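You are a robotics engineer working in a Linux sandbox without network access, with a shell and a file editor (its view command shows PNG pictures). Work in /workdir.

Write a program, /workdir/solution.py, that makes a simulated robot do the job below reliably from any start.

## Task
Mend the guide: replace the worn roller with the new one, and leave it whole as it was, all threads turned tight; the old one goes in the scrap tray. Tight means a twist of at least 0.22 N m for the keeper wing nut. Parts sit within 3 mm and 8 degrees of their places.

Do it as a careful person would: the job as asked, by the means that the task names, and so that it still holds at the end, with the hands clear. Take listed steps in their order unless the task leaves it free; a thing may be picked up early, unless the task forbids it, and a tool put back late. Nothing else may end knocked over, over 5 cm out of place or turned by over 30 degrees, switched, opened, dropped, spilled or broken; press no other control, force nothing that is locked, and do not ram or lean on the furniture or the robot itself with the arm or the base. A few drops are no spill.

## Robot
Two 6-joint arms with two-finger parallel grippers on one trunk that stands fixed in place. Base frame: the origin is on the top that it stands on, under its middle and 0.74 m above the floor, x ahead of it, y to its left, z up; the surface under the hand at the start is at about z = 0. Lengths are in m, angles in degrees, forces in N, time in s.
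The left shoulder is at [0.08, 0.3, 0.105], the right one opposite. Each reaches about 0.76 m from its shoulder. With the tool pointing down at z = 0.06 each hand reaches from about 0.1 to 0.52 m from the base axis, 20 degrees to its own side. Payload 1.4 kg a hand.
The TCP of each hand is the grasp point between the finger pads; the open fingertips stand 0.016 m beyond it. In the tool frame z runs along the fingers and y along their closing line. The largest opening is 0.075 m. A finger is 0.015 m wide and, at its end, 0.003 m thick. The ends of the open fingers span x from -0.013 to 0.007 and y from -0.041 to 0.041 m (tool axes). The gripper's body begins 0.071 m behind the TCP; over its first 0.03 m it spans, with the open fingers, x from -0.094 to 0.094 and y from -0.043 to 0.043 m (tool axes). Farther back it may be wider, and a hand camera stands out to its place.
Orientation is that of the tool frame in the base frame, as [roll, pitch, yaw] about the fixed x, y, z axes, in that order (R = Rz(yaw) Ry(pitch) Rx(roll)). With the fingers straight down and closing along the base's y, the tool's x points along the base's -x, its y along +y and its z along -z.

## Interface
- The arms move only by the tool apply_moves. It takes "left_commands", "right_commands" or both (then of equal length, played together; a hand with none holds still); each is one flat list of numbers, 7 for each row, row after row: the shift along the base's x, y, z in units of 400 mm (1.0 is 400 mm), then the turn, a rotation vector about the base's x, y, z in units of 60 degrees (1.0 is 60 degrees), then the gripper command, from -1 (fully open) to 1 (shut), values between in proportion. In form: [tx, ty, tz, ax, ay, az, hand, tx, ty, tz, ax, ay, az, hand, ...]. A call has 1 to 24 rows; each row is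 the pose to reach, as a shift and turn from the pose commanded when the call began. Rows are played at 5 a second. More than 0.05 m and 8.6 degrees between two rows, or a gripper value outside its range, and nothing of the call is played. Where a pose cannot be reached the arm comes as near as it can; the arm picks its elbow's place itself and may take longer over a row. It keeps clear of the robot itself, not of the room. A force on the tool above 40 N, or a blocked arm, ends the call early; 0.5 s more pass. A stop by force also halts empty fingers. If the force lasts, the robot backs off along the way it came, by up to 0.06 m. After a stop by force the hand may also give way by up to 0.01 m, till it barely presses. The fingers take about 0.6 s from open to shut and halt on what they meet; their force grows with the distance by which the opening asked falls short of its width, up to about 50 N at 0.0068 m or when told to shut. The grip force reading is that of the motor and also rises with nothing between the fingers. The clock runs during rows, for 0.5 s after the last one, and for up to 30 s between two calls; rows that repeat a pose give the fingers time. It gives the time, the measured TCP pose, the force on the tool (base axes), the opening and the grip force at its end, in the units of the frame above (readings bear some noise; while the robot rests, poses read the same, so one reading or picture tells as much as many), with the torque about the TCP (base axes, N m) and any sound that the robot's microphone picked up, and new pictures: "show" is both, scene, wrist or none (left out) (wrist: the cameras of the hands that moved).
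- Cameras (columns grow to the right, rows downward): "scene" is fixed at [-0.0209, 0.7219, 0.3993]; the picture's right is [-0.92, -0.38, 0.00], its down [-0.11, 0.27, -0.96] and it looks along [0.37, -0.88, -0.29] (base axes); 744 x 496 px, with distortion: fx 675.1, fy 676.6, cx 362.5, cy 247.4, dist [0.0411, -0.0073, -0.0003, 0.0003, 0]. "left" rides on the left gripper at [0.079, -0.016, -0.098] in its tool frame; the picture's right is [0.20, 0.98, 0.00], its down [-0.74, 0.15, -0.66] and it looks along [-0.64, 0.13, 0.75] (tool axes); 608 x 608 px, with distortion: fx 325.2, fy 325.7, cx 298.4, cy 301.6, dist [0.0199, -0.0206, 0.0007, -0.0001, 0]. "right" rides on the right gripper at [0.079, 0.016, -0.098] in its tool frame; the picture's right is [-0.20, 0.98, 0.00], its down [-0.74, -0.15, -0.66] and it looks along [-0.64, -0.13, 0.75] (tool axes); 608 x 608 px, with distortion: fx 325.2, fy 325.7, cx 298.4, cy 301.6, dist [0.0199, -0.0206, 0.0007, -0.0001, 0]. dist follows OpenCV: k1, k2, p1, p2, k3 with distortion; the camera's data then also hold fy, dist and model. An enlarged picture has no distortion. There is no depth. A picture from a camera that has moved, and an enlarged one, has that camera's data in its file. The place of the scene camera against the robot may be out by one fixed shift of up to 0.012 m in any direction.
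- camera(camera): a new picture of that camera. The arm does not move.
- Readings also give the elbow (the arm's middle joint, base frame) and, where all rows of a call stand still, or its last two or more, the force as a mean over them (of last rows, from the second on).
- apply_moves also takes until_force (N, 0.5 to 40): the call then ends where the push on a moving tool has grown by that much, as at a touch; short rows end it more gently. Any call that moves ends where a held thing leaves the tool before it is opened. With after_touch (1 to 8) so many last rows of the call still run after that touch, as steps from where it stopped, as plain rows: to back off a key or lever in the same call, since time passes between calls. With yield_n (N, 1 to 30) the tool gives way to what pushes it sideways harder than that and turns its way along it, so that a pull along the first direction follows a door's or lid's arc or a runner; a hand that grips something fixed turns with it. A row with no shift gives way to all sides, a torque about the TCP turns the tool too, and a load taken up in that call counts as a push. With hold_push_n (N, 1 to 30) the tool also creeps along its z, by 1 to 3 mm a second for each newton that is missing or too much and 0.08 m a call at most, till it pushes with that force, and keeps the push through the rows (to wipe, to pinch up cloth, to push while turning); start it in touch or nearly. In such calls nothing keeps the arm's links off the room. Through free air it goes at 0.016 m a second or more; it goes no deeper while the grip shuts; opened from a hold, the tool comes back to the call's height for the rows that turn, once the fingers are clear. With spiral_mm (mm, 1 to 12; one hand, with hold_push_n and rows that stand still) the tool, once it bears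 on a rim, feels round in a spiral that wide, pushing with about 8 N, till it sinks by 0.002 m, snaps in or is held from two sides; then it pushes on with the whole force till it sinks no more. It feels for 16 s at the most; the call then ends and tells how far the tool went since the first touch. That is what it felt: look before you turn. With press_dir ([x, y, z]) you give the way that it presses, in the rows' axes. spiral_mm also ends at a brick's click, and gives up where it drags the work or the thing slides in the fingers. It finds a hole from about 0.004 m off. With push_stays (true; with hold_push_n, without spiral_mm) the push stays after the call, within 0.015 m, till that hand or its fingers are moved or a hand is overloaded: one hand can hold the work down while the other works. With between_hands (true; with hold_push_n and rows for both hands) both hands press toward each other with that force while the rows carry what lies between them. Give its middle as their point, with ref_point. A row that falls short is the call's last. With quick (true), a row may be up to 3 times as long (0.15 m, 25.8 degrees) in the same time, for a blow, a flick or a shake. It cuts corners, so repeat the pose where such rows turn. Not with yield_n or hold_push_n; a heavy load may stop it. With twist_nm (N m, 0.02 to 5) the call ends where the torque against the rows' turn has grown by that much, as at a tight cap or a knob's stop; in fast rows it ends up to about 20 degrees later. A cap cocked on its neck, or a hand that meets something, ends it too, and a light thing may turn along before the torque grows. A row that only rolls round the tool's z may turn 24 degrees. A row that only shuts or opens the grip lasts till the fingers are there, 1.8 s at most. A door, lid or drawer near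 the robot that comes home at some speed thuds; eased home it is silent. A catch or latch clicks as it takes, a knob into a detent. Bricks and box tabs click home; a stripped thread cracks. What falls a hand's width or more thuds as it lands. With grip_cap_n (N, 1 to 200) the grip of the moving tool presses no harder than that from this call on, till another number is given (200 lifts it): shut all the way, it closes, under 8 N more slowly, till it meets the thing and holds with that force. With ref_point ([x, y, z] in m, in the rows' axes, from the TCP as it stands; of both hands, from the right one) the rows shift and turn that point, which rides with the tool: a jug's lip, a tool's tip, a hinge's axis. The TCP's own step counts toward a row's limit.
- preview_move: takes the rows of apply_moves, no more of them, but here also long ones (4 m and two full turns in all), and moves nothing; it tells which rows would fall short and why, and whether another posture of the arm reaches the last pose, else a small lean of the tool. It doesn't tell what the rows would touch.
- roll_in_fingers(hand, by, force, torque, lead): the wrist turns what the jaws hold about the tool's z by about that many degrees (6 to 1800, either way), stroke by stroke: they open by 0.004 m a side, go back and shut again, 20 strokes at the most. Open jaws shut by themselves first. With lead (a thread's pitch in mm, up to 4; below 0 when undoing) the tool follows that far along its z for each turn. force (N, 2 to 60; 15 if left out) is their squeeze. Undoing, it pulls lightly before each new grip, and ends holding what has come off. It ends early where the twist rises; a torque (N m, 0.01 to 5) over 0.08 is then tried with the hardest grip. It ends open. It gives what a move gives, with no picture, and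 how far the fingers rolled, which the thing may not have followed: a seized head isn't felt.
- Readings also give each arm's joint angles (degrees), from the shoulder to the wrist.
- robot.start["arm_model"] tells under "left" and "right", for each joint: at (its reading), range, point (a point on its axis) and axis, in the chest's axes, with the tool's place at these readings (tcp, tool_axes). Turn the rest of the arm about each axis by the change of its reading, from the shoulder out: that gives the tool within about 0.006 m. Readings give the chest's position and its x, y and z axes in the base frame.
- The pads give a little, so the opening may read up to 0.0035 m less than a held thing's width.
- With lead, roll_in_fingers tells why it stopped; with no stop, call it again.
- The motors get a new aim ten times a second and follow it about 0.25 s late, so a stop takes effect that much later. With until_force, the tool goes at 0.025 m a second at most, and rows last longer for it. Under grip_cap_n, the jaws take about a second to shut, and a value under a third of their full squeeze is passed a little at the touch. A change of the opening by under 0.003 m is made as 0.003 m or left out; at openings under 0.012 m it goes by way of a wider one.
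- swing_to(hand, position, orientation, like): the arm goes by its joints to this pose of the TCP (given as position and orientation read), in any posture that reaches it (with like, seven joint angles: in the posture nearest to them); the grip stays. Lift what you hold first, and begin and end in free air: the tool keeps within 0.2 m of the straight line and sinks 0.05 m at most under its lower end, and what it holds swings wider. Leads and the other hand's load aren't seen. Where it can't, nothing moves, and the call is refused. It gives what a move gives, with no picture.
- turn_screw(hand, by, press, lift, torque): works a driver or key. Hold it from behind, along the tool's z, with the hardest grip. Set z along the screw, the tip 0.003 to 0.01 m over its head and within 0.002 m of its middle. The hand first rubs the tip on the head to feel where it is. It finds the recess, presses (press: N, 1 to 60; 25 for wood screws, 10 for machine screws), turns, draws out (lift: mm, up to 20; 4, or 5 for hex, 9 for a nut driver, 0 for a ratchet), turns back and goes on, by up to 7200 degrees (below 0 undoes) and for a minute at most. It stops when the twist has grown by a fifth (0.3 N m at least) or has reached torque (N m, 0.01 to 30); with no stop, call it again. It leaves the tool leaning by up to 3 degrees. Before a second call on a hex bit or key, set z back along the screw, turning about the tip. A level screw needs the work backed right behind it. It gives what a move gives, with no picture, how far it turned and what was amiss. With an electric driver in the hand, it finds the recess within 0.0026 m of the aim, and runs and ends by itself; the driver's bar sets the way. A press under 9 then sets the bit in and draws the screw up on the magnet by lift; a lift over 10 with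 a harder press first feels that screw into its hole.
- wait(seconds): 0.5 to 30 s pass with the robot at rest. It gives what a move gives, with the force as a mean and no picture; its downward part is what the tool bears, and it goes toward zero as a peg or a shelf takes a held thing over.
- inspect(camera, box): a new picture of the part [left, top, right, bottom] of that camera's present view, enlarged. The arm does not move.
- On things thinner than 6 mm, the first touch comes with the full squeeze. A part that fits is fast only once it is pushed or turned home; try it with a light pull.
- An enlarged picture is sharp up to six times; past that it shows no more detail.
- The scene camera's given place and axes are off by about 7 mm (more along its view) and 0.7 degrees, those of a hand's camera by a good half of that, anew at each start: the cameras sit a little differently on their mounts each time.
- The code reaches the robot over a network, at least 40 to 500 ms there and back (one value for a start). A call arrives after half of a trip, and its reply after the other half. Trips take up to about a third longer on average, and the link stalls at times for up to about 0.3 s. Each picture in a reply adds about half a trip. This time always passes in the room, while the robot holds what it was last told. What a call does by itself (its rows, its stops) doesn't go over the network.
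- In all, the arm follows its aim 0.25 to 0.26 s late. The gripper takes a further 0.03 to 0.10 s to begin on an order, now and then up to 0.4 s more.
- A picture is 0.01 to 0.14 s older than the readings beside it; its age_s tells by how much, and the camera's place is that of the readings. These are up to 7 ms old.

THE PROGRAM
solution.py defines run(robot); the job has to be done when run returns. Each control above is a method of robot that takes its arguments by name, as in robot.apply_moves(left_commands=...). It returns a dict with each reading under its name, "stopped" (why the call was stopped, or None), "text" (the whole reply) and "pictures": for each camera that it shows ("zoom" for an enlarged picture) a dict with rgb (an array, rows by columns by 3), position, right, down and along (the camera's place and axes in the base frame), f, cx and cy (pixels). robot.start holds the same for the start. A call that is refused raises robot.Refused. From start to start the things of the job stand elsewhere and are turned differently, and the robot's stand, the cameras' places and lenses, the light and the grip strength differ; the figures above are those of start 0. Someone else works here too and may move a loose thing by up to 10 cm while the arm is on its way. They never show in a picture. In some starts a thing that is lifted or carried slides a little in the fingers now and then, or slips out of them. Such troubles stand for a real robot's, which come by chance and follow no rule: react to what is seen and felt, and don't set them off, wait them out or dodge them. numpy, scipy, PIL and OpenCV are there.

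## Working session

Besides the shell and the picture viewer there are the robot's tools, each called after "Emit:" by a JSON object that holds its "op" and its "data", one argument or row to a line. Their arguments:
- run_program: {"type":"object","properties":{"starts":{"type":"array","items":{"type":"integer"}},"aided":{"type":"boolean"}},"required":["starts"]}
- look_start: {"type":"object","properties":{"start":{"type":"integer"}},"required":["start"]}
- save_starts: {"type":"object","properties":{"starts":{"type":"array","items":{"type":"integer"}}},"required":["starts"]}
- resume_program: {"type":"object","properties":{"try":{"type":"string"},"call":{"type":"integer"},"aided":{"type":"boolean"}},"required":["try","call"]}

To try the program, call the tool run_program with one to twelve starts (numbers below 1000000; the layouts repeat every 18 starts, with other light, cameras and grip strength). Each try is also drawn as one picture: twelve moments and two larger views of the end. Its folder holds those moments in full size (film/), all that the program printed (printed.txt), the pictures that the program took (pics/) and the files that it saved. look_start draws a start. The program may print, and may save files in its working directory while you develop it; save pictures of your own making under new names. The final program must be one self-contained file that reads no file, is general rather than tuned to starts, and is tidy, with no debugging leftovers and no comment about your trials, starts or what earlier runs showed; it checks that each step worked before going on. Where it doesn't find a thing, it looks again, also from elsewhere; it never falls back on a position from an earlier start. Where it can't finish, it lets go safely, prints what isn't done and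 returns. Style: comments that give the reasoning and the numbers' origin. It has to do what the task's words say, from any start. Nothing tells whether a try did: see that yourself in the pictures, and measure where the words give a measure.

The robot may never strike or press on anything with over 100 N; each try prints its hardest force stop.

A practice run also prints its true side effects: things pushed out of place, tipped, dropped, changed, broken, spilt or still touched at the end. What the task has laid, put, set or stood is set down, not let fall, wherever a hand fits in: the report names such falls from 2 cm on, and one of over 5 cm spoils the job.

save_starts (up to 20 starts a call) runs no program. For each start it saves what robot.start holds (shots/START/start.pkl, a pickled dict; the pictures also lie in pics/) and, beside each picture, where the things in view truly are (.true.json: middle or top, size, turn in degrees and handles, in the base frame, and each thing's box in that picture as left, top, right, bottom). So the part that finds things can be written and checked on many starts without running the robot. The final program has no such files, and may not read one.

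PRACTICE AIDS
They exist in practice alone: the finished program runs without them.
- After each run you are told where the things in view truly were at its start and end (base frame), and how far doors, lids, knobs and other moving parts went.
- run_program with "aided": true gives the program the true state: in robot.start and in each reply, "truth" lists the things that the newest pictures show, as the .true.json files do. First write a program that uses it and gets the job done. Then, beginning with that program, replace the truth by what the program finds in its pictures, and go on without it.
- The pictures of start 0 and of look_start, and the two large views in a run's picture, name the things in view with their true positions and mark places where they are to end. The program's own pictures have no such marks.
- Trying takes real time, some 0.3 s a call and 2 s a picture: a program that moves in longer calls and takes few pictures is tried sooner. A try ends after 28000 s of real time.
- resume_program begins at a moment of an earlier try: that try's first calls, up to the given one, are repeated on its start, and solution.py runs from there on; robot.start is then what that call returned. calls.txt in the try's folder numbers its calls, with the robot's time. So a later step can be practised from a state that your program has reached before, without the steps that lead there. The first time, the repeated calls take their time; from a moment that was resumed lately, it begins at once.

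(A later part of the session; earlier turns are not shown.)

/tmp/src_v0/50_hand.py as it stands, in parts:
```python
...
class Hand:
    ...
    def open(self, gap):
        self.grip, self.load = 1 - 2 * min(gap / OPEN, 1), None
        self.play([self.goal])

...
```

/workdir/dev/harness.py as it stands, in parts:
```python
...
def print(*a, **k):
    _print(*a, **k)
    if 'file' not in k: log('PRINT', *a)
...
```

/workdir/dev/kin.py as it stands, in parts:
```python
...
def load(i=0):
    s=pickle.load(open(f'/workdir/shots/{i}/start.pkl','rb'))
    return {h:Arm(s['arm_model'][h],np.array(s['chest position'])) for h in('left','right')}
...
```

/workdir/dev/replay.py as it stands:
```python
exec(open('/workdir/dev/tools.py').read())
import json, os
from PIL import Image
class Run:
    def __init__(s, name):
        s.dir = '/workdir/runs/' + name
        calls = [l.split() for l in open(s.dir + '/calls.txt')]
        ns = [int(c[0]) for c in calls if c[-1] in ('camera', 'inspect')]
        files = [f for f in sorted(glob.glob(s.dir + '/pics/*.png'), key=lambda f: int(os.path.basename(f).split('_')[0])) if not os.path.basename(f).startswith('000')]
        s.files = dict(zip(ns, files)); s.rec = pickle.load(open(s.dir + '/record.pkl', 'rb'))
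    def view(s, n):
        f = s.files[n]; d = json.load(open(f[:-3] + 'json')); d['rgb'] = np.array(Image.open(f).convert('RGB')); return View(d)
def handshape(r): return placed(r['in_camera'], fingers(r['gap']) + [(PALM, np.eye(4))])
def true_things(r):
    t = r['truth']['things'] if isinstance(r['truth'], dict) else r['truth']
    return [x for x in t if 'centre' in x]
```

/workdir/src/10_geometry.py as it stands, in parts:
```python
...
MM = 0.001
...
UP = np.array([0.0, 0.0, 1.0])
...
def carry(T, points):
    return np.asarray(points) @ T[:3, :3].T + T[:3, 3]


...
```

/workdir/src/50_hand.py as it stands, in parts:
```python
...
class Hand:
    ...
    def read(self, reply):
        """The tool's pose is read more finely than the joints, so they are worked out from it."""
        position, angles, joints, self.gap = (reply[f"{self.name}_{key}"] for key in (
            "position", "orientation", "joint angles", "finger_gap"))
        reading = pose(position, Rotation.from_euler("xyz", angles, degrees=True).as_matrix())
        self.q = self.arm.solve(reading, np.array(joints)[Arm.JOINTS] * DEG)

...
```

```bash
cd /workdir && for s in 0 4 9 13; do echo start $s; grep -v "so far" runs/015_start$s/log.txt | awk '/=== 1[34] /{p=1} p' | grep -E "twist_nm|fit nut|===" | tail -22 | cut -c1-200; done | head -100
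```

```text
start 0
fit nut #495 0.70 v1.0 moved [-0.5 0.1 -0.1 | 0.1 -0.1 -0.0] (-0.5 44.1 107.8 yaw -33.1 tilt 0.1) true mid [0.0 44.0 118.0] yaw -33 tilt 0 err [-0.5 0.0 0.8]
fit nut #499 0.73 v1.0 moved [-1.0 -0.1 -0.8 | 0.3 0.2 -2.5] (-1.0 43.9 106.7 yaw -122.5 tilt 0.3) true mid [0.0 44.0 118.0] yaw -122 tilt 0 err [-1.0 -0.2 -0.3]
fit nut #504 0.73 v1.0 moved [-1.2 -0.2 -0.0 | 0.3 0.3 -1.0] (-1.2 43.8 106.1 yaw -120.7 tilt 0.4) true mid [0.0 44.0 118.0] yaw 59 tilt 0 err [-1.2 -0.2 -0.9]
fit nut #508 0.73 v1.0 moved [-1.3 -0.8 -0.1 | 0.3 0.2 -0.1] (-1.3 43.2 105.3 yaw -119.8 tilt 0.4) true mid [0.0 44.0 117.0] yaw -120 tilt 0 err [-1.3 -0.8 -0.7]
fit nut #512 0.74 v1.0 moved [-0.3 -0.1 0.5 | -0.0 0.4 0.6] (-0.3 43.9 105.2 yaw -119.0 tilt 0.4) true mid [0.0 44.0 116.0] yaw 61 tilt 0 err [-0.2 -0.1 0.2]
  fit nut #523 0.72 v1.0 moved [-0.3 -0.1 0.3 | 0.1 0.2 1.0] (-0.3 43.9 104.8 yaw -118.6 tilt 0.2) true mid [0.0 44.0 116.0] yaw -119 tilt 0 err [-0.3 -0.1 -0.2]
fit nut #527 0.73 v1.0 moved [-0.3 -0.2 -0.2 | -0.0 0.4 0.1] (-0.3 43.8 104.6 yaw -118.5 tilt 0.4) true mid [0.0 44.0 116.0] yaw -119 tilt 0 err [-0.3 -0.2 -0.4]
fit nut #531 0.73 v1.0 moved [-0.3 -0.2 -0.0 | -0.0 0.4 19.0] (-0.3 43.8 104.0 yaw -100.7 tilt 0.4) true mid [0.0 44.0 115.0] yaw 79 tilt 0 err [-0.2 -0.2 -0.0]
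fit nut #536 0.73 v1.0 moved [-0.3 -0.2 0.1 | -0.1 0.5 -0.7] (-0.3 43.8 104.0 yaw -123.7 tilt 0.5) true mid [0.0 44.0 115.0] yaw 56 tilt 0 err [-0.2 -0.2 -0.0]
fit nut #540 0.72 v1.0 moved [-0.4 -0.3 0.0 | -0.2 0.5 -1.5] (-0.4 43.7 103.4 yaw -121.2 tilt 0.5) true mid [0.0 44.0 114.0] yaw -121 tilt 0 err [-0.3 -0.2 0.4]
fit nut #544 0.74 v1.0 moved [-0.4 -0.3 0.0 | -0.2 0.5 -1.4] (-0.4 43.7 102.8 yaw -120.9 tilt 0.5) true mid [0.0 44.0 114.0] yaw 59 tilt 0 err [-0.3 -0.3 -0.2]
fit nut #548 0.73 v1.0 moved [-0.4 -0.3 0.1 | -0.2 0.5 -1.6] (-0.4 43.7 102.2 yaw -121.2 tilt 0.5) true mid [0.0 44.0 113.0] yaw -121 tilt 0 err [-0.3 -0.3 0.2]
fit nut #552 0.74 v1.0 moved [-0.3 -0.2 -0.1 | -0.2 0.5 -1.3] (-0.3 43.8 101.5 yaw -120.9 tilt 0.5) true mid [0.0 44.0 113.0] yaw 59 tilt 0 err [-0.2 -0.2 -0.5]
fit nut #556 0.74 v1.0 moved [-0.4 -0.3 0.1 | -0.2 0.5 -0.6] (-0.4 43.7 101.0 yaw -120.2 tilt 0.6) true mid [0.0 44.0 112.0] yaw -120 tilt 0 err [-0.3 -0.2 -0.0]
turn rows 46 yaw -123.1 lag [-1.4 0.5 -1.7 | -0.2 0.2 1.8] #558 t 1352 F [-2.2, 0.6, 0.5] M [-0.14, -0.12, 0.06] gap 17.5 gf 50 {'twist_nm': 0.45}
fit nut #561 0.75 v1.0 moved [-0.4 -0.3 0.0 | -0.2 0.5 1.1] (-0.4 43.7 100.4 yaw -122.0 tilt 0.5) true mid [0.0 44.0 111.0] yaw 58 tilt 0 err [-0.3 -0.3 0.4]
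turn rows 49 yaw -76.2 lag [0.0 0.0 0.0 | 0.0 0.0 0.0] #563 t 1369 F [-0.1, -0.3, -0.7] M [-0.05, 0.05, -0.02] gap 16.5 gf 50 {'twist_nm': 0.45}
fit nut #569 0.79 v1.0 moved [-0.2 0.8 0.0 | 0.1 0.0 21.7] (-0.2 44.8 100.0 yaw -54.5 tilt 0.1) true mid [0.0 44.0 111.0] yaw -54 tilt 0 err [-0.2 0.8 0.0]
turn rows 21 yaw -78.6 lag [0.0 0.0 0.0 | 0.0 0.0 0.0] #571 t 1391 F [1.0, 0.4, -0.4] M [0.04, 0.07, -0.22] gap 16.5 gf 50 {'twist_nm': 0.45}
fit nut #574 0.77 v1.0 moved [-0.2 0.7 0.2 | 0.2 -0.1 21.9] (-0.2 44.7 100.2 yaw -56.7 tilt 0.2) true mid [0.0 44.0 111.0] yaw -57 tilt 0 err [-0.2 0.7 0.2]
=== 15 draw the hands back #575 t1396 real 3450
=== end #577 t1402 real 3458
start 4
  fit nut #502 0.82 v0.9 moved [0.3 0.0 0.3 | 0.1 -0.0 -0.1] (-1.7 42.6 121.3 yaw -31.6 tilt 0.1) true mid [-1.0 42.0 132.0] yaw -32 tilt 0 err [-0.7 0.7 0.3]
  fit nut #511 0.79 v1.0 moved [-0.5 0.4 -0.1 | -0.1 -0.0 0.2] (-0.5 44.4 107.6 yaw -32.1 tilt 0.1) true mid [0.0 44.0 118.0] yaw -32 tilt 0 err [-0.5 0.4 0.6]
fit nut #515 0.80 v1.0 moved [-0.5 0.4 0.1 | -0.1 -0.1 -0.0] (-0.5 44.4 107.6 yaw -32.1 tilt 0.1) true mid [0.0 44.0 118.0] yaw -32 tilt 0 err [-0.5 0.5 0.6]
fit nut #519 0.82 v1.0 moved [-1.7 0.1 -0.2 | -0.2 0.4 -3.3] (-1.7 44.1 107.1 yaw -122.4 tilt 0.5) true mid [0.0 44.0 118.0] yaw -122 tilt 0 err [-1.6 0.1 0.1]
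fit nut #524 0.81 v1.0 moved [-1.3 0.4 -0.1 | -0.2 0.4 -1.3] (-1.3 44.4 106.4 yaw -120.0 tilt 0.4) true mid [0.0 44.0 118.0] yaw 60 tilt 0 err [-1.3 0.4 -0.6]
fit nut #528 0.81 v1.0 moved [-0.7 0.0 0.5 | -0.1 0.2 -1.2] (-0.7 44.0 106.3 yaw -119.8 tilt 0.2) true mid [0.0 44.0 117.0] yaw -120 tilt 0 err [-0.7 0.0 0.3]
fit nut #532 0.81 v1.0 moved [-0.8 -0.0 0.1 | -0.1 0.1 0.3] (-0.8 44.0 105.7 yaw -120.2 tilt 0.1) true mid [0.0 44.0 116.0] yaw 59 tilt 0 err [-0.8 -0.0 0.7]
fit nut #536 0.81 v1.0 moved [-0.7 0.0 0.0 | -0.0 0.2 -0.8] (-0.7 44.0 105.1 yaw -119.6 tilt 0.2) true mid [0.0 44.0 116.0] yaw -120 tilt 0 err [-0.7 0.0 0.1]
fit nut #540 0.81 v1.0 moved [-1.1 -0.1 -0.1 | -0.1 0.1 -0.3] (-1.1 43.9 104.3 yaw -118.7 tilt 0.2) true mid [0.0 44.0 115.0] yaw 61 tilt 0 err [-1.1 -0.0 0.3]
fit nut #544 0.81 v1.0 moved [-0.8 0.0 0.0 | -0.0 0.1 -0.2] (-0.8 44.0 103.7 yaw -118.8 tilt 0.1) true mid [0.0 44.0 114.0] yaw -119 tilt 0 err [-0.7 0.0 0.7]
fit nut #548 0.81 v1.0 moved [-0.8 -0.1 0.0 | -0.0 0.1 0.2] (-0.8 43.9 103.1 yaw -118.6 tilt 0.1) true mid [0.0 44.0 114.0] yaw 61 tilt 0 err [-0.8 -0.1 0.1]
fit nut #552 0.81 v1.0 moved [-0.8 0.4 0.2 | -0.0 0.1 0.6] (-0.8 44.4 102.7 yaw -118.1 tilt 0.1) true mid [0.0 44.0 113.0] yaw -119 tilt 0 err [-0.8 0.4 0.7]
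fit nut #556 0.81 v1.0 moved [-0.5 0.3 -0.1 | -0.1 0.1 2.7] (-0.5 44.3 101.9 yaw -116.1 tilt 0.1) true mid [0.0 44.0 113.0] yaw 63 tilt 0 err [-0.5 0.3 -0.1]
fit nut #560 0.83 v1.0 moved [-1.0 0.3 0.0 | -0.0 0.1 18.5] (-1.0 44.3 101.3 yaw -100.2 tilt 0.1) true mid [0.0 44.0 112.0] yaw -101 tilt 0 err [-1.0 0.4 0.3]
fit nut #565 0.79 v1.0 moved [-1.3 -0.6 -0.1 | -0.1 0.1 -1.1] (-1.3 43.4 101.2 yaw -123.2 tilt 0.1) true mid [0.0 44.0 112.0] yaw -123 tilt 0 err [-1.2 -0.5 0.2]
fit nut #569 0.81 v1.0 moved [-1.3 -0.2 0.3 | -0.1 0.2 -0.4] (-1.3 43.8 100.9 yaw -121.4 tilt 0.2) true mid [0.0 44.0 111.0] yaw 58 tilt 0 err [-1.3 -0.2 0.9]
turn rows 49 yaw -75.6 lag [0.0 0.0 0.0 | 0.0 0.0 0.0] #571 t 1542 F [1.2, -0.4, -0.2] M [0.07, 0.05, 0.02] gap 16.5 gf 59 {'twist_nm': 0.45}
fit nut #574 0.85 v1.0 moved [-2.0 0.3 -0.2 | 0.1 -0.0 21.9] (-2.0 44.3 100.2 yaw -53.8 tilt 0.1) true mid [0.0 44.0 111.0] yaw -54 tilt 0 err [-2.0 0.3 0.2]
turn rows 21 yaw -78.3 lag [0.0 0.0 0.0 | 0.0 0.0 0.0] #576 t 1556 F [0.4, 0.2, 0.0] M [0.0, 0.06, -0.14] gap 16.3 gf 59 {'twist_nm': 0.45}
fit nut #579 0.83 v1.0 moved [-2.0 0.3 0.3 | 0.1 -0.1 22.4] (-2.0 44.3 100.4 yaw -55.8 tilt 0.1) true mid [0.0 44.0 111.0] yaw -56 tilt 0 err [-2.1 0.3 0.4]
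=== 15 draw the hands back #580 t1562 real 3649
=== end #582 t1569 real 3658
start 9
  fit nut #531 0.84 v0.9 moved [0.2 0.1 -0.3 | 0.1 -0.0 0.1] (0.9 43.3 122.9 yaw -37.7 tilt 0.3) true mid [2.0 43.0 133.0] yaw -38 tilt 0 err [-1.1 0.3 0.9]
  fit nut #542 0.84 v1.0 moved [-0.6 1.7 -0.1 | 0.1 0.2 0.3] (-0.6 45.7 107.6 yaw -38.5 tilt 0.2) true mid [0.0 44.0 118.0] yaw -39 tilt 0 err [-0.5 1.6 0.6]
fit nut #546 0.83 v1.0 moved [-1.7 1.0 -0.3 | 0.0 0.2 -0.1] (-1.7 45.0 107.3 yaw -38.6 tilt 0.2) true mid [0.0 44.0 118.0] yaw -39 tilt 0 err [-1.7 1.0 0.3]
fit nut #550 0.84 v1.0 moved [-0.7 0.1 0.1 | -0.1 0.0 -2.2] (-0.7 44.1 107.0 yaw -127.9 tilt 0.1) true mid [0.0 44.0 118.0] yaw -129 tilt 0 err [-0.7 0.1 0.0]
fit nut #554 0.84 v1.0 moved [-0.8 -0.0 0.0 | -0.1 0.0 -3.5] (-0.8 44.0 106.5 yaw -128.7 tilt 0.1) true mid [0.0 44.0 118.0] yaw 51 tilt 0 err [-0.8 0.0 -0.5]
fit nut #558 0.83 v1.0 moved [-0.8 -0.1 -0.1 | -0.0 -0.0 -4.2] (-0.8 43.9 105.8 yaw -129.4 tilt 0.0) true mid [0.0 44.0 117.0] yaw -130 tilt 0 err [-0.8 -0.1 -0.2]
fit nut #563 0.84 v1.0 moved [-0.9 -0.0 0.1 | 0.0 -0.0 -5.4] (-0.9 44.0 105.2 yaw -130.7 tilt 0.0) true mid [0.0 44.0 116.0] yaw 48 tilt 0 err [-0.9 -0.0 0.2]
fit nut #567 0.85 v1.0 moved [-0.9 -0.1 0.0 | -0.0 0.0 -4.9] (-0.9 43.9 104.6 yaw -133.3 tilt 0.0) true mid [0.0 44.0 116.0] yaw -134 tilt 0 err [-0.9 -0.1 -0.4]
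fit nut #571 0.84 v1.0 moved [-0.9 -0.1 -0.0 | -0.0 0.0 -7.7] (-0.9 43.9 104.0 yaw -133.1 tilt 0.0) true mid [0.0 44.0 115.0] yaw 46 tilt 0 err [-0.9 -0.0 -0.0]
fit nut #575 0.85 v1.0 moved [-0.9 -0.1 -0.0 | 0.0 -0.0 -9.7] (-0.9 43.9 103.4 yaw -135.1 tilt 0.0) true mid [0.0 44.0 114.0] yaw -136 tilt 0 err [-0.9 -0.1 0.4]
fit nut #579 0.85 v1.0 moved [-0.8 -0.1 -0.0 | 0.0 0.0 -12.5] (-0.8 43.9 102.7 yaw -138.0 tilt 0.0) true mid [0.0 44.0 114.0] yaw 41 tilt 0 err [-0.8 -0.1 -0.3]
fit nut #584 0.84 v1.0 moved [-0.9 -0.1 0.0 | 0.0 0.1 -2.1] (-0.9 43.9 102.2 yaw -127.5 tilt 0.1) true mid [0.0 44.0 113.0] yaw -128 tilt 0 err [-0.9 -0.1 0.2]
fit nut #588 0.85 v1.0 moved [-0.9 -0.1 0.0 | 0.0 0.0 -0.3] (-0.9 43.9 101.6 yaw -128.7 tilt 0.0) true mid [0.0 44.0 113.0] yaw 50 tilt 0 err [-0.9 -0.1 -0.4]
fit nut #592 0.85 v1.0 moved [-0.9 -0.1 -0.1 | 0.1 0.1 -2.0] (-0.9 43.9 100.9 yaw -127.5 tilt 0.1) true mid [0.0 44.0 112.0] yaw -128 tilt 0 err [-0.9 -0.1 -0.1]
turn rows 46 yaw -128.5 lag [-1.7 0.6 -1.0 | -0.6 -0.1 2.2] #594 t 1447 F [-0.9, 0.9, -0.2] M [0.22, 0.33, 0.06] gap 17.5 gf 52 {'twist_nm': 0.45}
fit nut #597 0.85 v1.0 moved [-1.0 -0.1 0.1 | -0.0 0.1 -1.2] (-1.0 43.9 100.3 yaw -129.7 tilt 0.1) true mid [0.0 44.0 111.0] yaw 49 tilt 0 err [-0.9 -0.1 0.3]
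turn rows 48 yaw -83.0 lag [0.0 0.0 0.0 | 0.0 0.0 0.0] #599 t 1463 F [0.6, 0.0, 0.3] M [0.06, 0.13, -0.02] gap 16.3 gf 52 {'twist_nm': 0.45}
fit nut #602 0.87 v1.0 moved [-1.7 -1.0 -0.0 | 0.2 0.1 21.4] (-1.7 43.0 100.0 yaw -61.5 tilt 0.2) true mid [0.0 44.0 111.0] yaw -62 tilt 0 err [-1.7 -1.1 -0.0]
turn rows 20 yaw -86.7 lag [0.0 0.0 0.0 | 0.0 0.0 0.0] #605 t 1478 F [1.3, 0.0, 0.4] M [0.01, 0.08, -0.05] gap 16.3 gf 53 {'twist_nm': 0.45}
fit nut #608 0.86 v1.0 moved [-1.8 -1.2 -0.2 | 0.2 0.1 23.6] (-1.8 42.8 99.8 yaw -63.1 tilt 0.2) true mid [0.0 44.0 111.0] yaw -63 tilt 0 err [-1.8 -1.2 -0.2]
=== 15 draw the hands back #609 t1483 real 3676
=== end #611 t1490 real 3683
start 13
    fit nut #471 0.80 v1.0 moved [1.7 -0.3 -0.4 | -0.1 0.1 0.2] (-13.6 195.5 10.5 yaw 13.8 tilt 0.6) true mid [-14.0 195.0 21.0] yaw 14 tilt 0 err [0.5 0.4 0.5]
  fit nut #478 0.80 v0.9 moved [-0.1 0.2 -0.9 | 0.3 -0.2 -0.3] (-2.6 44.3 119.8 yaw -13.0 tilt 0.1) true mid [-3.0 44.0 130.0] yaw -13 tilt 0 err [0.4 0.3 0.8]
  fit nut #487 0.80 v1.0 moved [0.0 0.1 0.5 | 0.2 0.3 0.1] (0.0 44.1 108.2 yaw -13.6 tilt 0.3) true mid [0.0 44.0 118.0] yaw -14 tilt 0 err [0.1 0.1 1.2]
fit nut #491 0.81 v1.0 moved [0.1 -0.0 -0.2 | 0.3 0.3 -0.0] (0.1 44.0 108.0 yaw -13.6 tilt 0.4) true mid [0.0 44.0 118.0] yaw -14 tilt 0 err [0.2 -0.1 1.0]
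fit nut #495 0.82 v1.0 moved [0.6 -0.8 -0.0 | 0.2 0.4 -1.6] (0.6 43.2 107.6 yaw -103.9 tilt 0.4) true mid [0.0 44.0 118.0] yaw -104 tilt 0 err [0.6 -0.9 0.6]
fit nut #499 0.84 v1.0 moved [0.5 -1.3 -0.3 | 0.1 0.4 -4.7] (0.5 42.7 106.7 yaw -104.7 tilt 0.4) true mid [0.0 44.0 118.0] yaw 75 tilt 0 err [0.6 -1.3 -0.3]
fit nut #503 0.83 v1.0 moved [0.6 -0.7 0.3 | 0.1 0.4 -6.7] (0.6 43.3 106.3 yaw -106.9 tilt 0.4) true mid [0.0 44.0 117.0] yaw -107 tilt 0 err [0.7 -0.7 0.3]
fit nut #507 0.84 v1.0 moved [0.6 -0.4 -0.1 | 0.1 0.4 -6.8] (0.6 43.6 105.6 yaw -109.0 tilt 0.4) true mid [0.0 44.0 116.0] yaw 71 tilt 0 err [0.7 -0.4 0.6]
fit nut #511 0.85 v1.0 moved [0.7 -0.8 -0.3 | 0.1 0.4 -10.9] (0.7 43.2 104.8 yaw -111.3 tilt 0.4) true mid [0.0 44.0 116.0] yaw -111 tilt 0 err [0.7 -0.9 -0.2]
fit nut #515 0.85 v1.0 moved [0.4 -0.9 0.3 | 0.1 0.5 -14.1] (0.4 43.1 104.5 yaw -114.6 tilt 0.5) true mid [0.0 44.0 115.0] yaw 65 tilt 0 err [0.5 -0.9 0.5]
fit nut #520 0.83 v1.0 moved [0.4 -0.5 -0.2 | 0.1 0.5 -2.5] (0.4 43.5 103.8 yaw -103.0 tilt 0.5) true mid [0.0 44.0 114.0] yaw -103 tilt 0 err [0.5 -0.5 0.8]
fit nut #524 0.84 v1.0 moved [0.6 -0.3 -0.0 | 0.0 0.4 -3.6] (0.6 43.7 103.1 yaw -103.9 tilt 0.4) true mid [0.0 44.0 114.0] yaw 76 tilt 0 err [0.7 -0.3 0.1]
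fit nut #528 0.83 v1.0 moved [0.7 -0.6 -0.0 | 0.1 0.4 -5.2] (0.7 43.4 102.4 yaw -105.5 tilt 0.4) true mid [0.0 44.0 113.0] yaw -106 tilt 0 err [0.7 -0.6 0.4]
fit nut #532 0.84 v1.0 moved [0.6 -0.9 -0.0 | 0.0 0.4 -5.4] (0.6 43.1 101.8 yaw -107.7 tilt 0.4) true mid [0.0 44.0 113.0] yaw 72 tilt 0 err [0.7 -0.9 -0.2]
fit nut #536 0.83 v1.0 moved [0.1 -0.9 -0.1 | 0.0 0.5 -9.0] (0.1 43.1 101.2 yaw -109.4 tilt 0.5) true mid [0.0 44.0 112.0] yaw -110 tilt 0 err [0.1 -0.9 0.2]
fit nut #540 0.85 v1.0 moved [0.5 -0.8 -0.1 | 0.1 0.5 -10.0] (0.5 43.2 100.5 yaw -112.6 tilt 0.5) true mid [0.0 44.0 111.0] yaw 67 tilt 0 err [0.6 -0.8 0.5]
turn rows 46 yaw -61.2 lag [0.0 0.0 0.0 | 0.0 0.0 0.0] #543 t 1289 F [0.2, 0.0, 0.5] M [-0.11, 0.1, -0.03] gap 16.4 gf 60 {'twist_nm': 0.45}
fit nut #546 0.83 v1.0 moved [0.9 1.1 0.1 | 0.2 0.1 21.4] (0.9 45.1 100.2 yaw -39.7 tilt 0.2) true mid [0.0 44.0 111.0] yaw -40 tilt 0 err [0.9 1.1 0.2]
turn rows 19 yaw -64.4 lag [0.0 0.0 0.0 | 0.0 0.0 0.0] #548 t 1301 F [0.0, 0.3, -0.2] M [-0.01, 0.15, -0.12] gap 16.4 gf 60 {'twist_nm': 0.45}
fit nut #551 0.79 v1.0 moved [0.4 -0.0 0.4 | 0.3 0.1 23.0] (0.4 44.0 100.5 yaw -41.5 tilt 0.3) true mid [0.0 44.0 111.0] yaw -41 tilt 0 err [0.5 -0.1 0.5]
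=== 15 draw the hands back #552 t1306 real 3182
=== end #553 t1312 real 3188
```

```bash
cd /workdir && ls runs/015_start0 | grep -v -E '^o[0-9]|^ck' ; tail -c 1500 runs/015_start0/printed.txt; grep -h "! call" runs/015_start0/log.txt | cut -c1-330 | tail -5; python3 - <<'E'
import pickle
r=pickle.load(open('/workdir/runs/015_start0/record.pkl','rb'))
t=r[-1]['truth']
print(type(t)); 
for x in (t['things'] if isinstance(t,dict) else t): print(x)
if isinstance(t,dict): print({k:v for k,v in t.items() if k!='things'})
E
```

```text
calls.txt
film
film.png
log.txt
pics
printed.txt
record.pkl
solution.py
times.txt
Noticed that the arm met something on its way.
   ! call 462 stopped in row 15 (left hand): the torque grew by the amount asked; the commanded pose is now the measured one ['stopped in row 15 (left hand): the torque grew by the amount asked; the commanded pose is now the measured one']
   ! call 467 stopped in row 10 (left hand): the torque grew by the amount asked; the commanded pose is now the measured one ['stopped in row 10 (left hand): the torque grew by the amount asked; the commanded pose is now the measured one']
   ! call 514 None ["left hand out of reach, approached as far as the arm can: row 1 (row 1: the arm can't take that pose from this posture; short by 0.0 m and 3.0 degrees)"]
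   ! call 563 stopped in row 13 (left hand): the torque grew by the amount asked; the commanded pose is now the measured one ['stopped in row 13 (left hand): the torque grew by the amount asked; the commanded pose is now the measured one']
   ! call 571 stopped in row 10 (left hand): the torque grew by the amount asked; the commanded pose is now the measured one ['stopped in row 10 (left hand): the torque grew by the amount asked; the commanded pose is now the measured one']
<class 'list'>
{'name': 'bronze washer', 'centre': [0.34, 0.119, 0.026], 'size': [0.028, 0.028, 0.008], 'yaw': -90.0, 'tilt': 0, 'foot_top_z': [0.022, 0.03]}
{'name': 'bronze washer', 'centre': [0.34, 0.031, 0.026], 'size': [0.028, 0.028, 0.008], 'yaw': -90.0, 'tilt': 0, 'foot_top_z': [0.022, 0.03]}
{'name': 'bronze washer', 'centre': [0.34, 0.119, 0.078], 'size': [0.028, 0.028, 0.008], 'yaw': -148.0, 'tilt': 0, 'foot_top_z': [0.074, 0.082]}
{'name': 'bronze washer', 'centre': [0.34, 0.031, 0.078], 'size': [0.028, 0.028, 0.008], 'yaw': -90.0, 'tilt': 0, 'foot_top_z': [0.074, 0.082]}
{'name': 'new roller', 'centre': [0.34, 0.119, 0.052], 'size': [0.047, 0.047, 0.044], 'yaw': 11.0, 'tilt': 0, 'foot_top_z': [0.03, 0.074]}
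{'name': 'new roller', 'centre': [0.34, 0.031, 0.052], 'size': [0.047, 0.047, 0.044], 'yaw': -90.0, 'tilt': 0, 'foot_top_z': [0.03, 0.074]}
{'name': 'keeper plate', 'centre': [0.34, 0.076, 0.088], 'size': [0.124, 0.028, 0.008], 'yaw': -91.0, 'tilt': 0, 'foot_top_z': [0.084, 0.092]}
{'name': 'spacer collar', 'centre': [0.34, 0.119, 0.096], 'size': [0.023, 0.023, 0.008], 'yaw': -90.0, 'tilt': 0, 'foot_top_z': [0.092, 0.1]}
{'name': 'spacer collar', 'centre': [0.341, 0.032, 0.096], 'size': [0.023, 0.023, 0.008], 'yaw': -90.0, 'tilt': 0, 'foot_top_z': [0.092, 0.1]}
{'name': 'keeper wing nut', 'centre': [0.34, 0.119, 0.111], 'size': [0.04, 0.019, 0.022], 'yaw': -57.0, 'tilt': 0, 'foot_top_z': [0.1, 0.122]}
{'name': 'keeper wing nut', 'centre': [0.34, 0.031, 0.111], 'size': [0.04, 0.019, 0.022], 'yaw': -65.0, 'tilt': 0, 'foot_top_z': [0.1, 0.122]}
{'name': 'worn roller', 'centre': [0.4, -0.159, 0.036], 'size': [0.047, 0.047, 0.044], 'yaw': -122.0, 'tilt': 0, 'foot_top_z': [0.014, 0.058]}
{'name': 'guide scrap', 'top': [0.4, -0.16, 0.014], 'size': [0.164, 0.104], 'yaw': -90.0}
{'name': 'guide bracket', 'centre': [0.345, 0.075, 0.062], 'size': [0.18, 0.094, 0.103], 'yaw': -90.0, 'tilt': 0, 'foot_top_z': [0.01, 0.113]}
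{'name': 'gate guide kitting board', 'centre': [0.325, 0.075, 0.008], 'size': [0.86, 0.32, 0.016], 'yaw': -90.0, 'tilt': 0, 'foot_top_z': [0.0, 0.016]}
{'name': 'scrap tray', 'centre': [0.4, -0.16, 0.024], 'size': [0.17, 0.11, 0.028], 'yaw': -90.0, 'tilt': 0, 'foot_top_z': [0.01, 0.038]}
```

```bash
cd /workdir && cat dev/p1.py; grep -v "so far" runs/012_start4/log.txt | grep -E "M \[" | tail -42 | cut -c1-190
```

```text
def plan(job):
    S = job.steps(); nut = job.nuts[STARTNO % 2]; col = job.collars[STARTNO % 2]
    def torque_test():
        h = job.left; slant = job.slant_for(nut); ahead = h.bearing(nut.position)
        job.approach(nut, slant); yaw = job.ready(nut, 1, slant); job.turn(nut, yaw, ahead + 92 * DEG, slant)
        yaw = job.ready(nut, 1, slant); job.turn(nut, yaw, ahead, slant)
        for k in range(3):
            yaw = job.ready(nut, -1, slant)
            if not job.turn(nut, yaw, ahead - 92 * DEG, slant, 4 * DEG, nut.width if STARTNO == 4 else 2.2 * MM, twist_nm=0.1): break
        for tq in (0.15, 0.22, 0.3, 0.4, 0.6, 0.8, 1.1, 1.5):
            r = job.left.robot.wait(seconds=0.5); L('wait', r['left_moment'])
            yaw = job.ready(nut, -1, slant)
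            job.turn(nut, yaw, max(yaw - 50 * DEG, ahead - 105 * DEG), slant, 2 * DEG, nut.width, twist_nm=tq)
        yaw = job.ready(nut, -1, slant)
        h.slide(raised(h.tool(), 30 * MM), 7 * MM, gap=40 * MM)
    if STARTNO in (4, 5): return [S[0], ('torque', torque_test)]
    return [S[0], ('unscrew', partial(job.unscrew, nut)), ('collar off', partial(job.lay_aside, col)), ('collar on', partial(job.put_on, col)), ('fasten', partial(job.fasten, nut)), S[-1]]
    wake tip [339.2 300.5 163.8] miss [-0.8 0.5 -1.2 | 0.1 0.2 -0.1] #1 t 5 F [0.0, 0.1, 0.2] M [-0.03, -0.02, -0.04] gap 75.0 gf 0
  settle tip [286.4 154.2 165.4] miss [0.4 0.0 0.4 | -0.0 -0.0 -0.1] #3 t 11 F [-0.9, -0.2, -0.4] M [0.01, -0.02, 0.02] gap 75.0 gf 0 sag [0. 0. 0. 0. 0. 0.]
  settle tip [-29.4 20.5 149.4] miss [0.6 0.5 -0.6 | 0.0 0.3 0.3] #5 t 21 F [0.4, 0.7, 0.1] M [0.0, -0.01, 0.03] gap 75.0 gf 0 sag [ 0. -0.  0. -0.  0.  0.]
  settle tip [-30.0 19.4 149.7] miss [-0.0 -0.6 -0.3 | 0.0 -0.1 0.1] #7 t 27 F [0.4, -0.6, 0.7] M [0.01, 0.0, 0.01] gap 75.0 gf 0 sag [ 0.1 -0.1  0.1 -0.   0.   0. ]
  settle tip [-30.2 20.8 149.9] miss [-0.2 0.8 -0.1 | 0.0 -0.1 0.1] #9 t 33 F [0.1, 0.7, 0.0] M [0.01, -0.01, 0.04] gap 75.0 gf 0 sag [ 0.  -0.1  0.1 -0.   0.  -0. ]
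play_steps rows 1 yaw -36.7 lag [-0.1 0.7 -0.0 | 0.0 -0.1 0.1] #11 t 35 F [-0.6, 0.0, -0.3] M [0.0, 0.03, 0.05] gap 75.0 gf 0 
  settle tip [0.6 44.3 130.6] miss [0.2 0.6 0.0 | -0.0 -0.1 -0.2] #12 t 39 F [0.3, -0.7, -0.1] M [0.02, 0.02, -0.02] gap 62.0 gf 0 sag [ 0. -0.  0. -0. -0. -0.]
  slide tip [0.0 43.9 105.5] miss [0.0 -0.1 0.8 | 0.1 -0.3 0.0] #15 t 44 F [0.9, -0.2, 0.2] M [-0.01, 0.01, -0.02] gap 62.0 gf 0
settle tip [0.6 44.1 103.8] miss [0.6 0.1 -0.9 | 0.1 0.1 0.0] #16 t 48 F [-0.3, -0.6, -0.4] M [0.0, 0.01, 0.01] gap 62.0 gf 0 sag [ 0.1 -0.  -0.   0.   0.   0. ]
turn rows 8 yaw 55.8 lag [0.1 1.8 -0.1 | 0.6 -0.9 -5.0] #19 t 54 F [-0.6, 2.2, -1.9] M [0.06, 0.08, -0.06] gap 16.9 gf 12 
settle tip [-0.1 45.0 106.0] miss [-0.1 1.0 0.6 | 0.2 0.2 0.0] #20 t 60 F [-0.6, 0.5, -0.7] M [-0.01, 0.0, 0.0] gap 62.0 gf 0 sag [ 0.1 -0.1  0.   0.  -0.   0. ]
settle tip [-1.3 43.3 105.3] miss [-1.3 -0.7 0.0 | -0.0 -0.1 -0.2] #23 t 67 F [-0.4, 0.9, -0.5] M [-0.02, 0.0, -0.04] gap 62.0 gf 0 sag [ 0.1 -0.1  0.1 -0.1 -0.   0.1]
turn rows 4 yaw -26.4 lag [-1.9 -0.2 -0.1 | 0.3 1.2 4.8] #24 t 69 F [0.9, -1.6, 1.7] M [0.08, 0.01, 0.04] gap 17.8 gf 17 
settle tip [-0.1 43.5 105.4] miss [-0.1 -0.5 0.3 | -0.1 0.0 -0.1] #25 t 73 F [-1.0, 0.3, 0.3] M [0.0, -0.01, -0.02] gap 61.6 gf 0 sag [ 0.  -0.  -0.  -0.1 -0.   0.1]
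turn rows 24 yaw -79.0 lag [0.0 0.0 0.0 | 0.0 0.0 0.0] #28 t 81 F [0.4, -0.3, 0.1] M [0.02, -0.11, -0.09] gap 17.4 gf 59 {'twist_nm': 0.1}
settle tip [-1.0 44.5 103.1] miss [-1.0 0.5 -1.7 | 0.3 0.2 1.2] #30 t 87 F [-0.6, 0.3, -0.3] M [-0.01, -0.04, 0.01] gap 61.6 gf 0 sag [ 0.  -0.   0.  -0.1 -0.   0.1]
turn rows 25 yaw -83.0 lag [0.0 0.0 0.0 | 0.0 0.0 0.0] #33 t 91 F [0.7, -0.1, -0.5] M [0.04, 0.06, -0.1] gap 17.4 gf 59 {'twist_nm': 0.15}
settle tip [0.5 43.3 104.7] miss [0.5 -0.7 -0.1 | 0.1 -0.1 0.4] #35 t 97 F [-0.1, 0.3, 0.2] M [0.0, -0.02, -0.03] gap 62.3 gf 0 sag [-0.  -0.  -0.2  0.1 -0.2 -0.6]
turn rows 25 yaw -87.3 lag [0.0 0.0 0.0 | 0.0 0.0 0.0] #38 t 101 F [0.2, 0.6, 0.1] M [-0.01, -0.06, -0.09] gap 17.4 gf 59 {'twist_nm': 0.22}
settle tip [-0.6 43.8 104.1] miss [-0.6 -0.2 -0.8 | 0.1 0.1 0.4] #40 t 106 F [1.0, -1.4, 1.3] M [-0.01, -0.02, 0.01] gap 62.3 gf 0 sag [-0.1 -0.1 -0.1  0.1 -0.2 -0.7]
turn rows 23 yaw -90.8 lag [0.0 0.0 0.0 | 0.0 0.0 0.0] #43 t 111 F [0.1, 0.0, 0.4] M [-0.04, -0.07, -0.15] gap 17.4 gf 59 {'twist_nm': 0.3}
settle tip [0.4 43.9 104.6] miss [0.4 -0.1 -0.3 | -0.0 0.1 0.7] #45 t 117 F [-0.8, -0.3, 0.4] M [0.01, -0.03, 0.03] gap 62.0 gf 0 sag [-0.1 -0.1 -0.2  0.1 -0.3 -0.8]
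turn rows 22 yaw -120.2 lag [0.0 0.0 0.0 | 0.0 0.0 0.0] #48 t 125 F [1.0, -0.8, 0.2] M [0.12, 0.39, 0.06] gap 16.3 gf 59 {'twist_nm': 0.4}
settle tip [-2.0 44.9 104.6] miss [-2.0 0.9 -0.2 | -0.0 0.4 -0.8] #50 t 132 F [-0.4, 0.7, 0.1] M [-0.01, 0.01, 0.01] gap 61.8 gf 0 sag [-0.1 -0.1 -0.1  0.1 -0.3 -1. ]
settle tip [0.6 43.2 104.9] miss [0.6 -0.8 0.3 | 0.2 -0.0 -0.3] #53 t 140 F [0.0, 0.2, -1.1] M [-0.03, -0.03, 0.01] gap 61.8 gf 0 sag [-0.  -0.  -0.3  0.1 -0.1 -0.5]
turn rows 20 yaw -126.8 lag [0.0 0.0 0.0 | 0.0 0.0 0.0] #54 t 146 F [0.8, -1.1, 0.1] M [0.2, 0.25, 0.06] gap 16.3 gf 59 {'twist_nm': 0.6}
settle tip [-1.3 44.2 104.5] miss [-1.3 0.2 0.0 | -0.2 0.2 -0.4] #56 t 153 F [1.0, -0.2, 0.5] M [0.02, -0.01, 0.01] gap 62.3 gf 0 sag [-0.  -0.1 -0.2  0.  -0.2 -0.5]
turn rows 26 yaw 19.2 lag [-1.4 -1.7 0.1 | -0.6 1.0 9.3] #60 t 163 F [-1.7, -1.2, 1.8] M [-0.28, -0.55, 1.46] gap 17.4 gf 59 {'twist_nm': 0.8}
settle tip [-0.1 43.6 104.5] miss [-0.1 -0.4 0.0 | -0.2 0.0 -0.2] #62 t 169 F [0.3, -0.4, 1.0] M [-0.02, -0.02, 0.01] gap 62.0 gf 0 sag [-0.  -0.1 -0.2  0.  -0.1 -0.3]
settle tip [-0.6 44.4 104.9] miss [-0.6 0.4 0.1 | -0.0 0.0 -0.1] #65 t 175 F [0.2, -0.2, -0.1] M [0.02, 0.03, 0.02] gap 62.0 gf 0 sag [-0.  -0.  -0.3  0.1 -0.  -0.3]
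turn rows 26 yaw 25.4 lag [0.0 0.0 0.0 | 0.0 0.0 0.0] #66 t 180 F [-0.8, 1.5, 1.5] M [-0.26, -0.2, 0.27] gap 16.5 gf 59 {'twist_nm': 1.1}
settle tip [-0.5 44.1 103.6] miss [-0.5 0.1 -1.1 | 0.2 0.2 -1.2] #68 t 186 F [0.6, -0.2, 0.5] M [0.0, 0.02, -0.02] gap 62.3 gf 0 sag [-0.   0.  -0.3  0.1  0.  -0.2]
settle tip [0.4 43.4 104.1] miss [0.4 -0.6 -0.7 | 0.0 0.1 -0.7] #71 t 192 F [0.5, -0.1, -0.1] M [0.03, 0.02, -0.04] gap 62.3 gf 0 sag [-0.  -0.1 -0.3  0.1  0.   0.1]
turn rows 26 yaw 7.9 lag [-1.5 -0.3 0.5 | -0.6 1.5 9.3] #73 t 201 F [-1.2, 1.0, 1.5] M [-0.48, -0.28, 1.39] gap 18.9 gf 59 {'twist_nm': 1.5}
settle tip [-0.8 43.8 104.5] miss [-0.8 -0.2 -0.1 | 0.1 0.1 -0.6] #74 t 205 F [0.7, 0.0, -0.5] M [0.02, 0.02, 0.02] gap 61.6 gf 0 sag [-0.  -0.1 -0.3  0.1  0.   0.3]
settle tip [-0.1 44.0 104.6] miss [-0.1 -0.0 -0.1 | -0.0 0.1 -0.4] #77 t 212 F [0.2, -0.9, 1.3] M [0.05, 0.01, -0.01] gap 61.6 gf 0 sag [-0.1 -0.1 -0.3  0.1  0.   0.4]
slide tip [0.3 43.9 136.7] miss [0.4 -0.1 2.1 | -0.4 -0.5 -0.2] #78 t 215 F [-0.1, 0.1, 0.0] M [0.03, -0.05, 0.02] gap 39.6 gf 0
```

```bash
cd /workdir && cat /tmp/t4.py; cat /tmp/t2.py; cat dev/tools.py; nproc; free -g | head -2
```

```text
exec(open('/workdir/dev/replay.py').read())
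import os
for d in sorted(glob.glob('/workdir/runs/015_*')):
    R=Run(os.path.basename(d)); out={}
    seen=set()
    for r in R.rec:
        if r['n'] in seen or r['n'] not in R.files or r['n']<5: continue
        items=[]
        if r['name']=='guide' and r['score']>.5 and r['n']<12:
            items=[('worn',r['place']@at(0,44,30)),('new',r['place']@at(0,-44,30))]
        elif r['name']=='roller' and r['score']>.68 and r['seen']>.7:
            T=true_things(r); b=[x for x in T if x['name']=='guide bracket']
            if not b: continue
            O=np.array([b[0]['centre'][0]-.005,b[0]['centre'][1],0]); mid=carry(r['place'],UP*.022)
            c=[x for x in T if 'roller' in x['name'] and np.linalg.norm(x['centre']-O-mid)<.008]
            if c: items=[(c[0]['name'].split()[0],r['place'])]
        if not items: continue
        seen.add(r['n']); v=R.view(r['n'])
        for name,P in items:
            x,y,_=carry(inverse(P),r['camera'][:3,3]); rad=.0231
            pts=[[0.9*rad*np.cos(a),0.9*rad*np.sin(a),z] for a in np.arctan2(y,x)+np.linspace(-.7,.7,7) for z in spread(0,.044,6*MM)]
            px=v.pixels(carry(inverse(r['camera'])@P,pts)); c=v.sample(v.rgb,px[None])[0].astype(float)
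            out.setdefault((name,r["hand"][0]+("s" if r["n"]<12 else "")),[]).append(np.median(c[:,2]*((c[:,2]+1)/(c[:,0]+1))**2))
    print(d[-7:],'  '.join('%s-%s %.0f..%.0f'%(*k,min(v),max(v)) for k,v in sorted(out.items())))
exec(open('/workdir/dev/replay.py').read())
import time
start=pickle.load(open('/workdir/shots/1/start.pkl','rb'))
class Rb: pass
rb=Rb(); rb.start=start
ims=[]
for name,idx,kind in (('012_start1',1,'nut'),('012_start11',1,'nut'),('014_start1',11,'roller')):
    R=Run(name); job=Job(rb); job.grey=70; seen=[]
    job.new.home=job.worn.home
    part=job.parts[idx]
    for r in R.rec:
        if r['name']==kind and r['n'] not in seen and r['parts'][idx][2] and 'zoom' not in R.files[r['n']] and r['n']>60 and len(seen)<4:
            seen.append(r['n']); v=R.view(r['n'])
            for p,(P,m,l) in zip(job.parts,r['parts']): p.pose,p.mounted,p.lost=P,m,l
            h=getattr(job,r['hand']); h.camera=lambda r=r:r['camera']; h.in_camera=r['in_camera']; h.gap=r['gap']; h.view=lambda *a,v=v:v; h.locate=lambda *a:True
            fits=[]; f0=Hand.fit
            def fit(*a,h=h,**k): f=f0(h,*a,**k); fits.append(f); return f
            h.fit=fit; job.check=lambda *a:True
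            c=r['camera']; tgt=(c[:3,3]+c[:3,2]*(0.01-c[2,3])/min(c[2,2],-.5))[:2]*.5+c[:2,3]*.5
            t=time.time(); ok=job.spot(h,part,tgt)
            tt=[x for x in true_things(r) if kind in x['name']]
            print(name,r['n'],ok,'%.1fs'%(time.time()-t),[('%.2f/%.2f'%(f.score,f.seen),(carry(f.place,UP*part.height/2)/MM).round().astype(int).tolist(),round(tilt(f.place)/DEG)) for f in sorted(fits,key=lambda f:-f.score*min(1,f.seen/.7))[:4]],[(round(x['centre'][2]*1e3),round(x['tilt'])) for x in tt])
            im=None
            for f,col in zip(sorted(fits,key=lambda f:-f.score*min(1,f.seen/.7))[:3],[(0,255,0),(255,0,255),(0,255,255)]): im=draw(v,placed(f.pose,part.body),f.others,im,col)
            ims.append(im)
cv2.imwrite('/tmp/m.png',cv2.resize(tile(ims,4),None,fx=.8,fy=.8,interpolation=cv2.INTER_AREA))
import sys,glob,pickle
for f in sorted(glob.glob('/workdir/src/*.py')): exec(compile(open(f).read(),f,'exec'))
np.set_printoptions(precision=2,suppress=True,linewidth=170)
def draw(view,body,others=(),im=None,col=(0,255,0),k=1):
    P,T=visible_edges(body,others); P=P[view.inside(P)]
    if im is None: im=cv2.resize(view.rgb[:,:,::-1],None,fx=k,fy=k,interpolation=cv2.INTER_CUBIC)
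    for u in view.pixels(P): cv2.circle(im,tuple(int(round(x*16)) for x in (u+.5)*k-.5),10,col,-1,cv2.LINE_AA,4)
    return im
def campose(pic): return pose(pic['position'],Rotation.from_matrix(np.c_[pic['right'],pic['down'],pic['along']]).as_matrix())
def tile(ims,cols):
    ims=list(ims)
    while len(ims)%cols: ims.append(np.zeros_like(ims[0]))
    return np.vstack([np.hstack(ims[i:i+cols]) for i in range(0,len(ims),cols)])
2
               total        used        free      shared  buff/cache   available
Mem:               3           0           3           0           0           3
```

View /workdir/runs/015_start9/film.png

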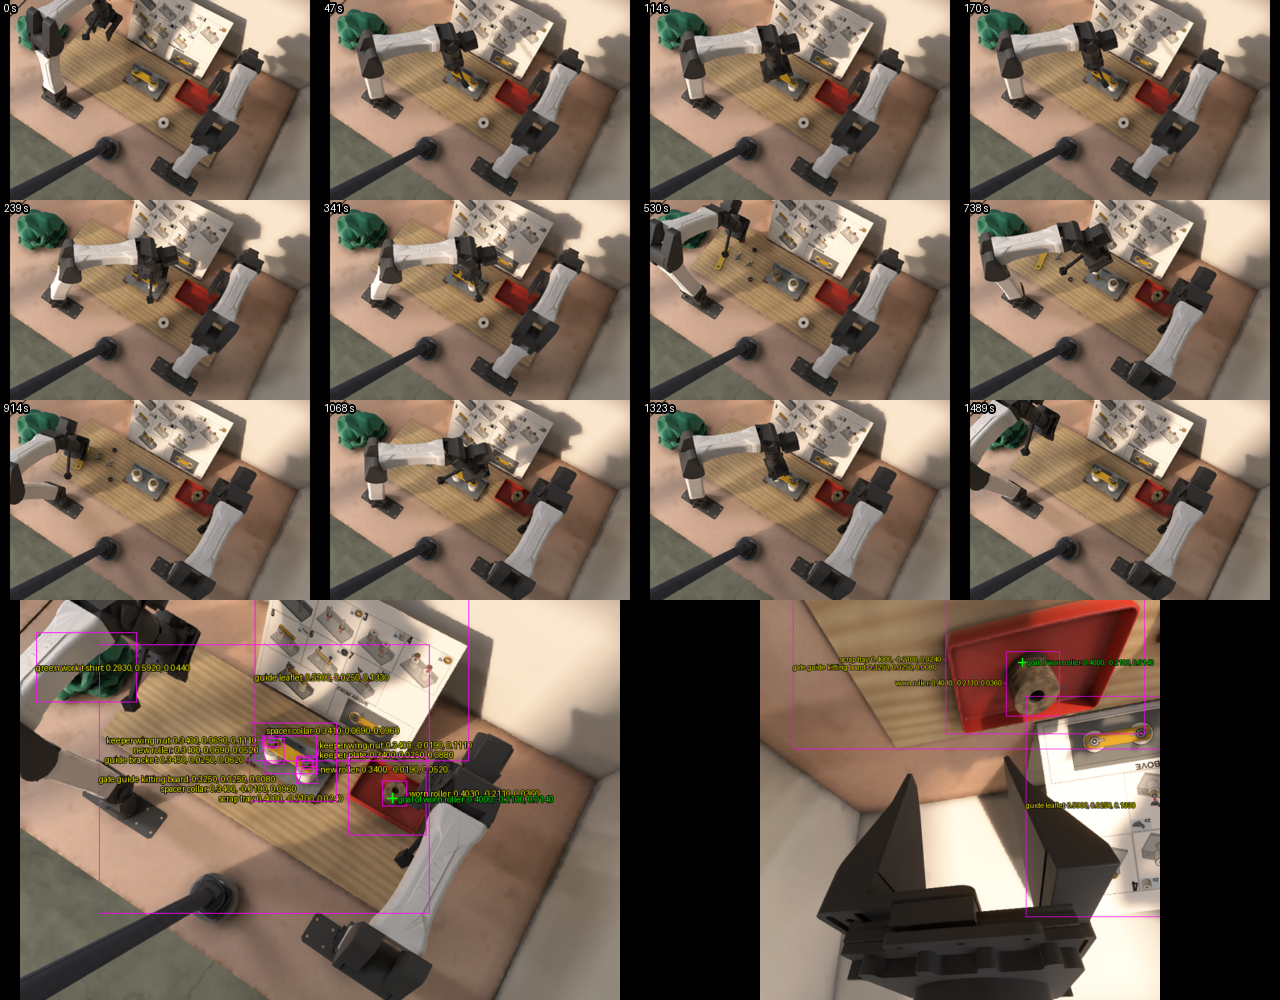

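```bash
cd /workdir && cat > /tmp/t5.py <<'E'
exec(open('/workdir/dev/replay.py').read())
import collections
H={'nut':11,'roller':22,'tray':14}
rows=collections.defaultdict(list)
for d in sorted(glob.glob('/workdir/runs/015_*')):
    R=Run(os.path.basename(d))
    for r in R.rec:
        if r['name']=='guide' or r['n'] not in R.files or 'zoom' not in R.files[r['n']]: continue
        T=true_things(r); b=[x for x in T if x['name']=='guide bracket']
        if not b: continue
        O=np.array([b[0]['centre'][0]-.005,b[0]['centre'][1],0]); mid=carry(r['place'],UP*H.get(r['name'],4)*MM)
        c=[np.linalg.norm(x['centre']-O-mid) for x in T if r['name'] in x['name']]
        rows[r['name'],bool(c) and min(c)<.012].append((r['score'],r['seen'],r['score']*min(1,r['seen']/.6),d[-7:],r['n']))
for k,v in sorted(rows.items()):
    a=np.array([x[:3] for x in v]); print(k,len(v),'score',np.percentile(a[:,0],[0,5,50,100]),'seen',np.percentile(a[:,1],[0,5,50]),'merit',np.percentile(a[:,2],[0,5,50,95,100]))
E
python3 /tmp/t5.py
```

```text
('collar', np.False_) 8 score [0.3  0.3  0.37 0.59] seen [0.32 0.36 0.87] merit [0.21 0.24 0.33 0.44 0.45]
('collar', np.True_) 104 score [0.59 0.62 0.68 0.76] seen [0.75 0.85 0.99] merit [0.59 0.62 0.68 0.73 0.76]
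('nut', np.True_) 902 score [0.3  0.71 0.78 0.88] seen [0.76 0.91 1.  ] merit [0.3  0.71 0.78 0.84 0.88]
('plate', np.False_) 3 score [0.39 0.4  0.42 0.5 ] seen [0.79 0.8  0.82] merit [0.39 0.4  0.42 0.49 0.5 ]
('plate', np.True_) 33 score [0.57 0.61 0.69 0.79] seen [0.71 0.74 0.97] merit [0.57 0.61 0.69 0.77 0.79]
('roller', np.False_) 4 score [0.11 0.14 0.46 0.74] seen [0.5  0.51 0.78] merit [0.11 0.14 0.44 0.6  0.61]
('roller', np.True_) 89 score [0.39 0.65 0.71 0.81] seen [0.74 0.86 0.99] merit [0.39 0.65 0.71 0.77 0.81]
('tray', np.True_) 36 score [0.72 0.77 0.86 0.96] seen [0.51 0.76 0.92] merit [0.72 0.77 0.85 0.9  0.95]
('washer', np.False_) 4 score [0.06 0.11 0.4  0.47] seen [0.93 0.94 0.98] merit [0.06 0.11 0.4  0.46 0.47]
('washer', np.True_) 53 score [0.61 0.64 0.7  0.76] seen [0.87 0.9  0.99] merit [0.61 0.64 0.7  0.74 0.76]
```

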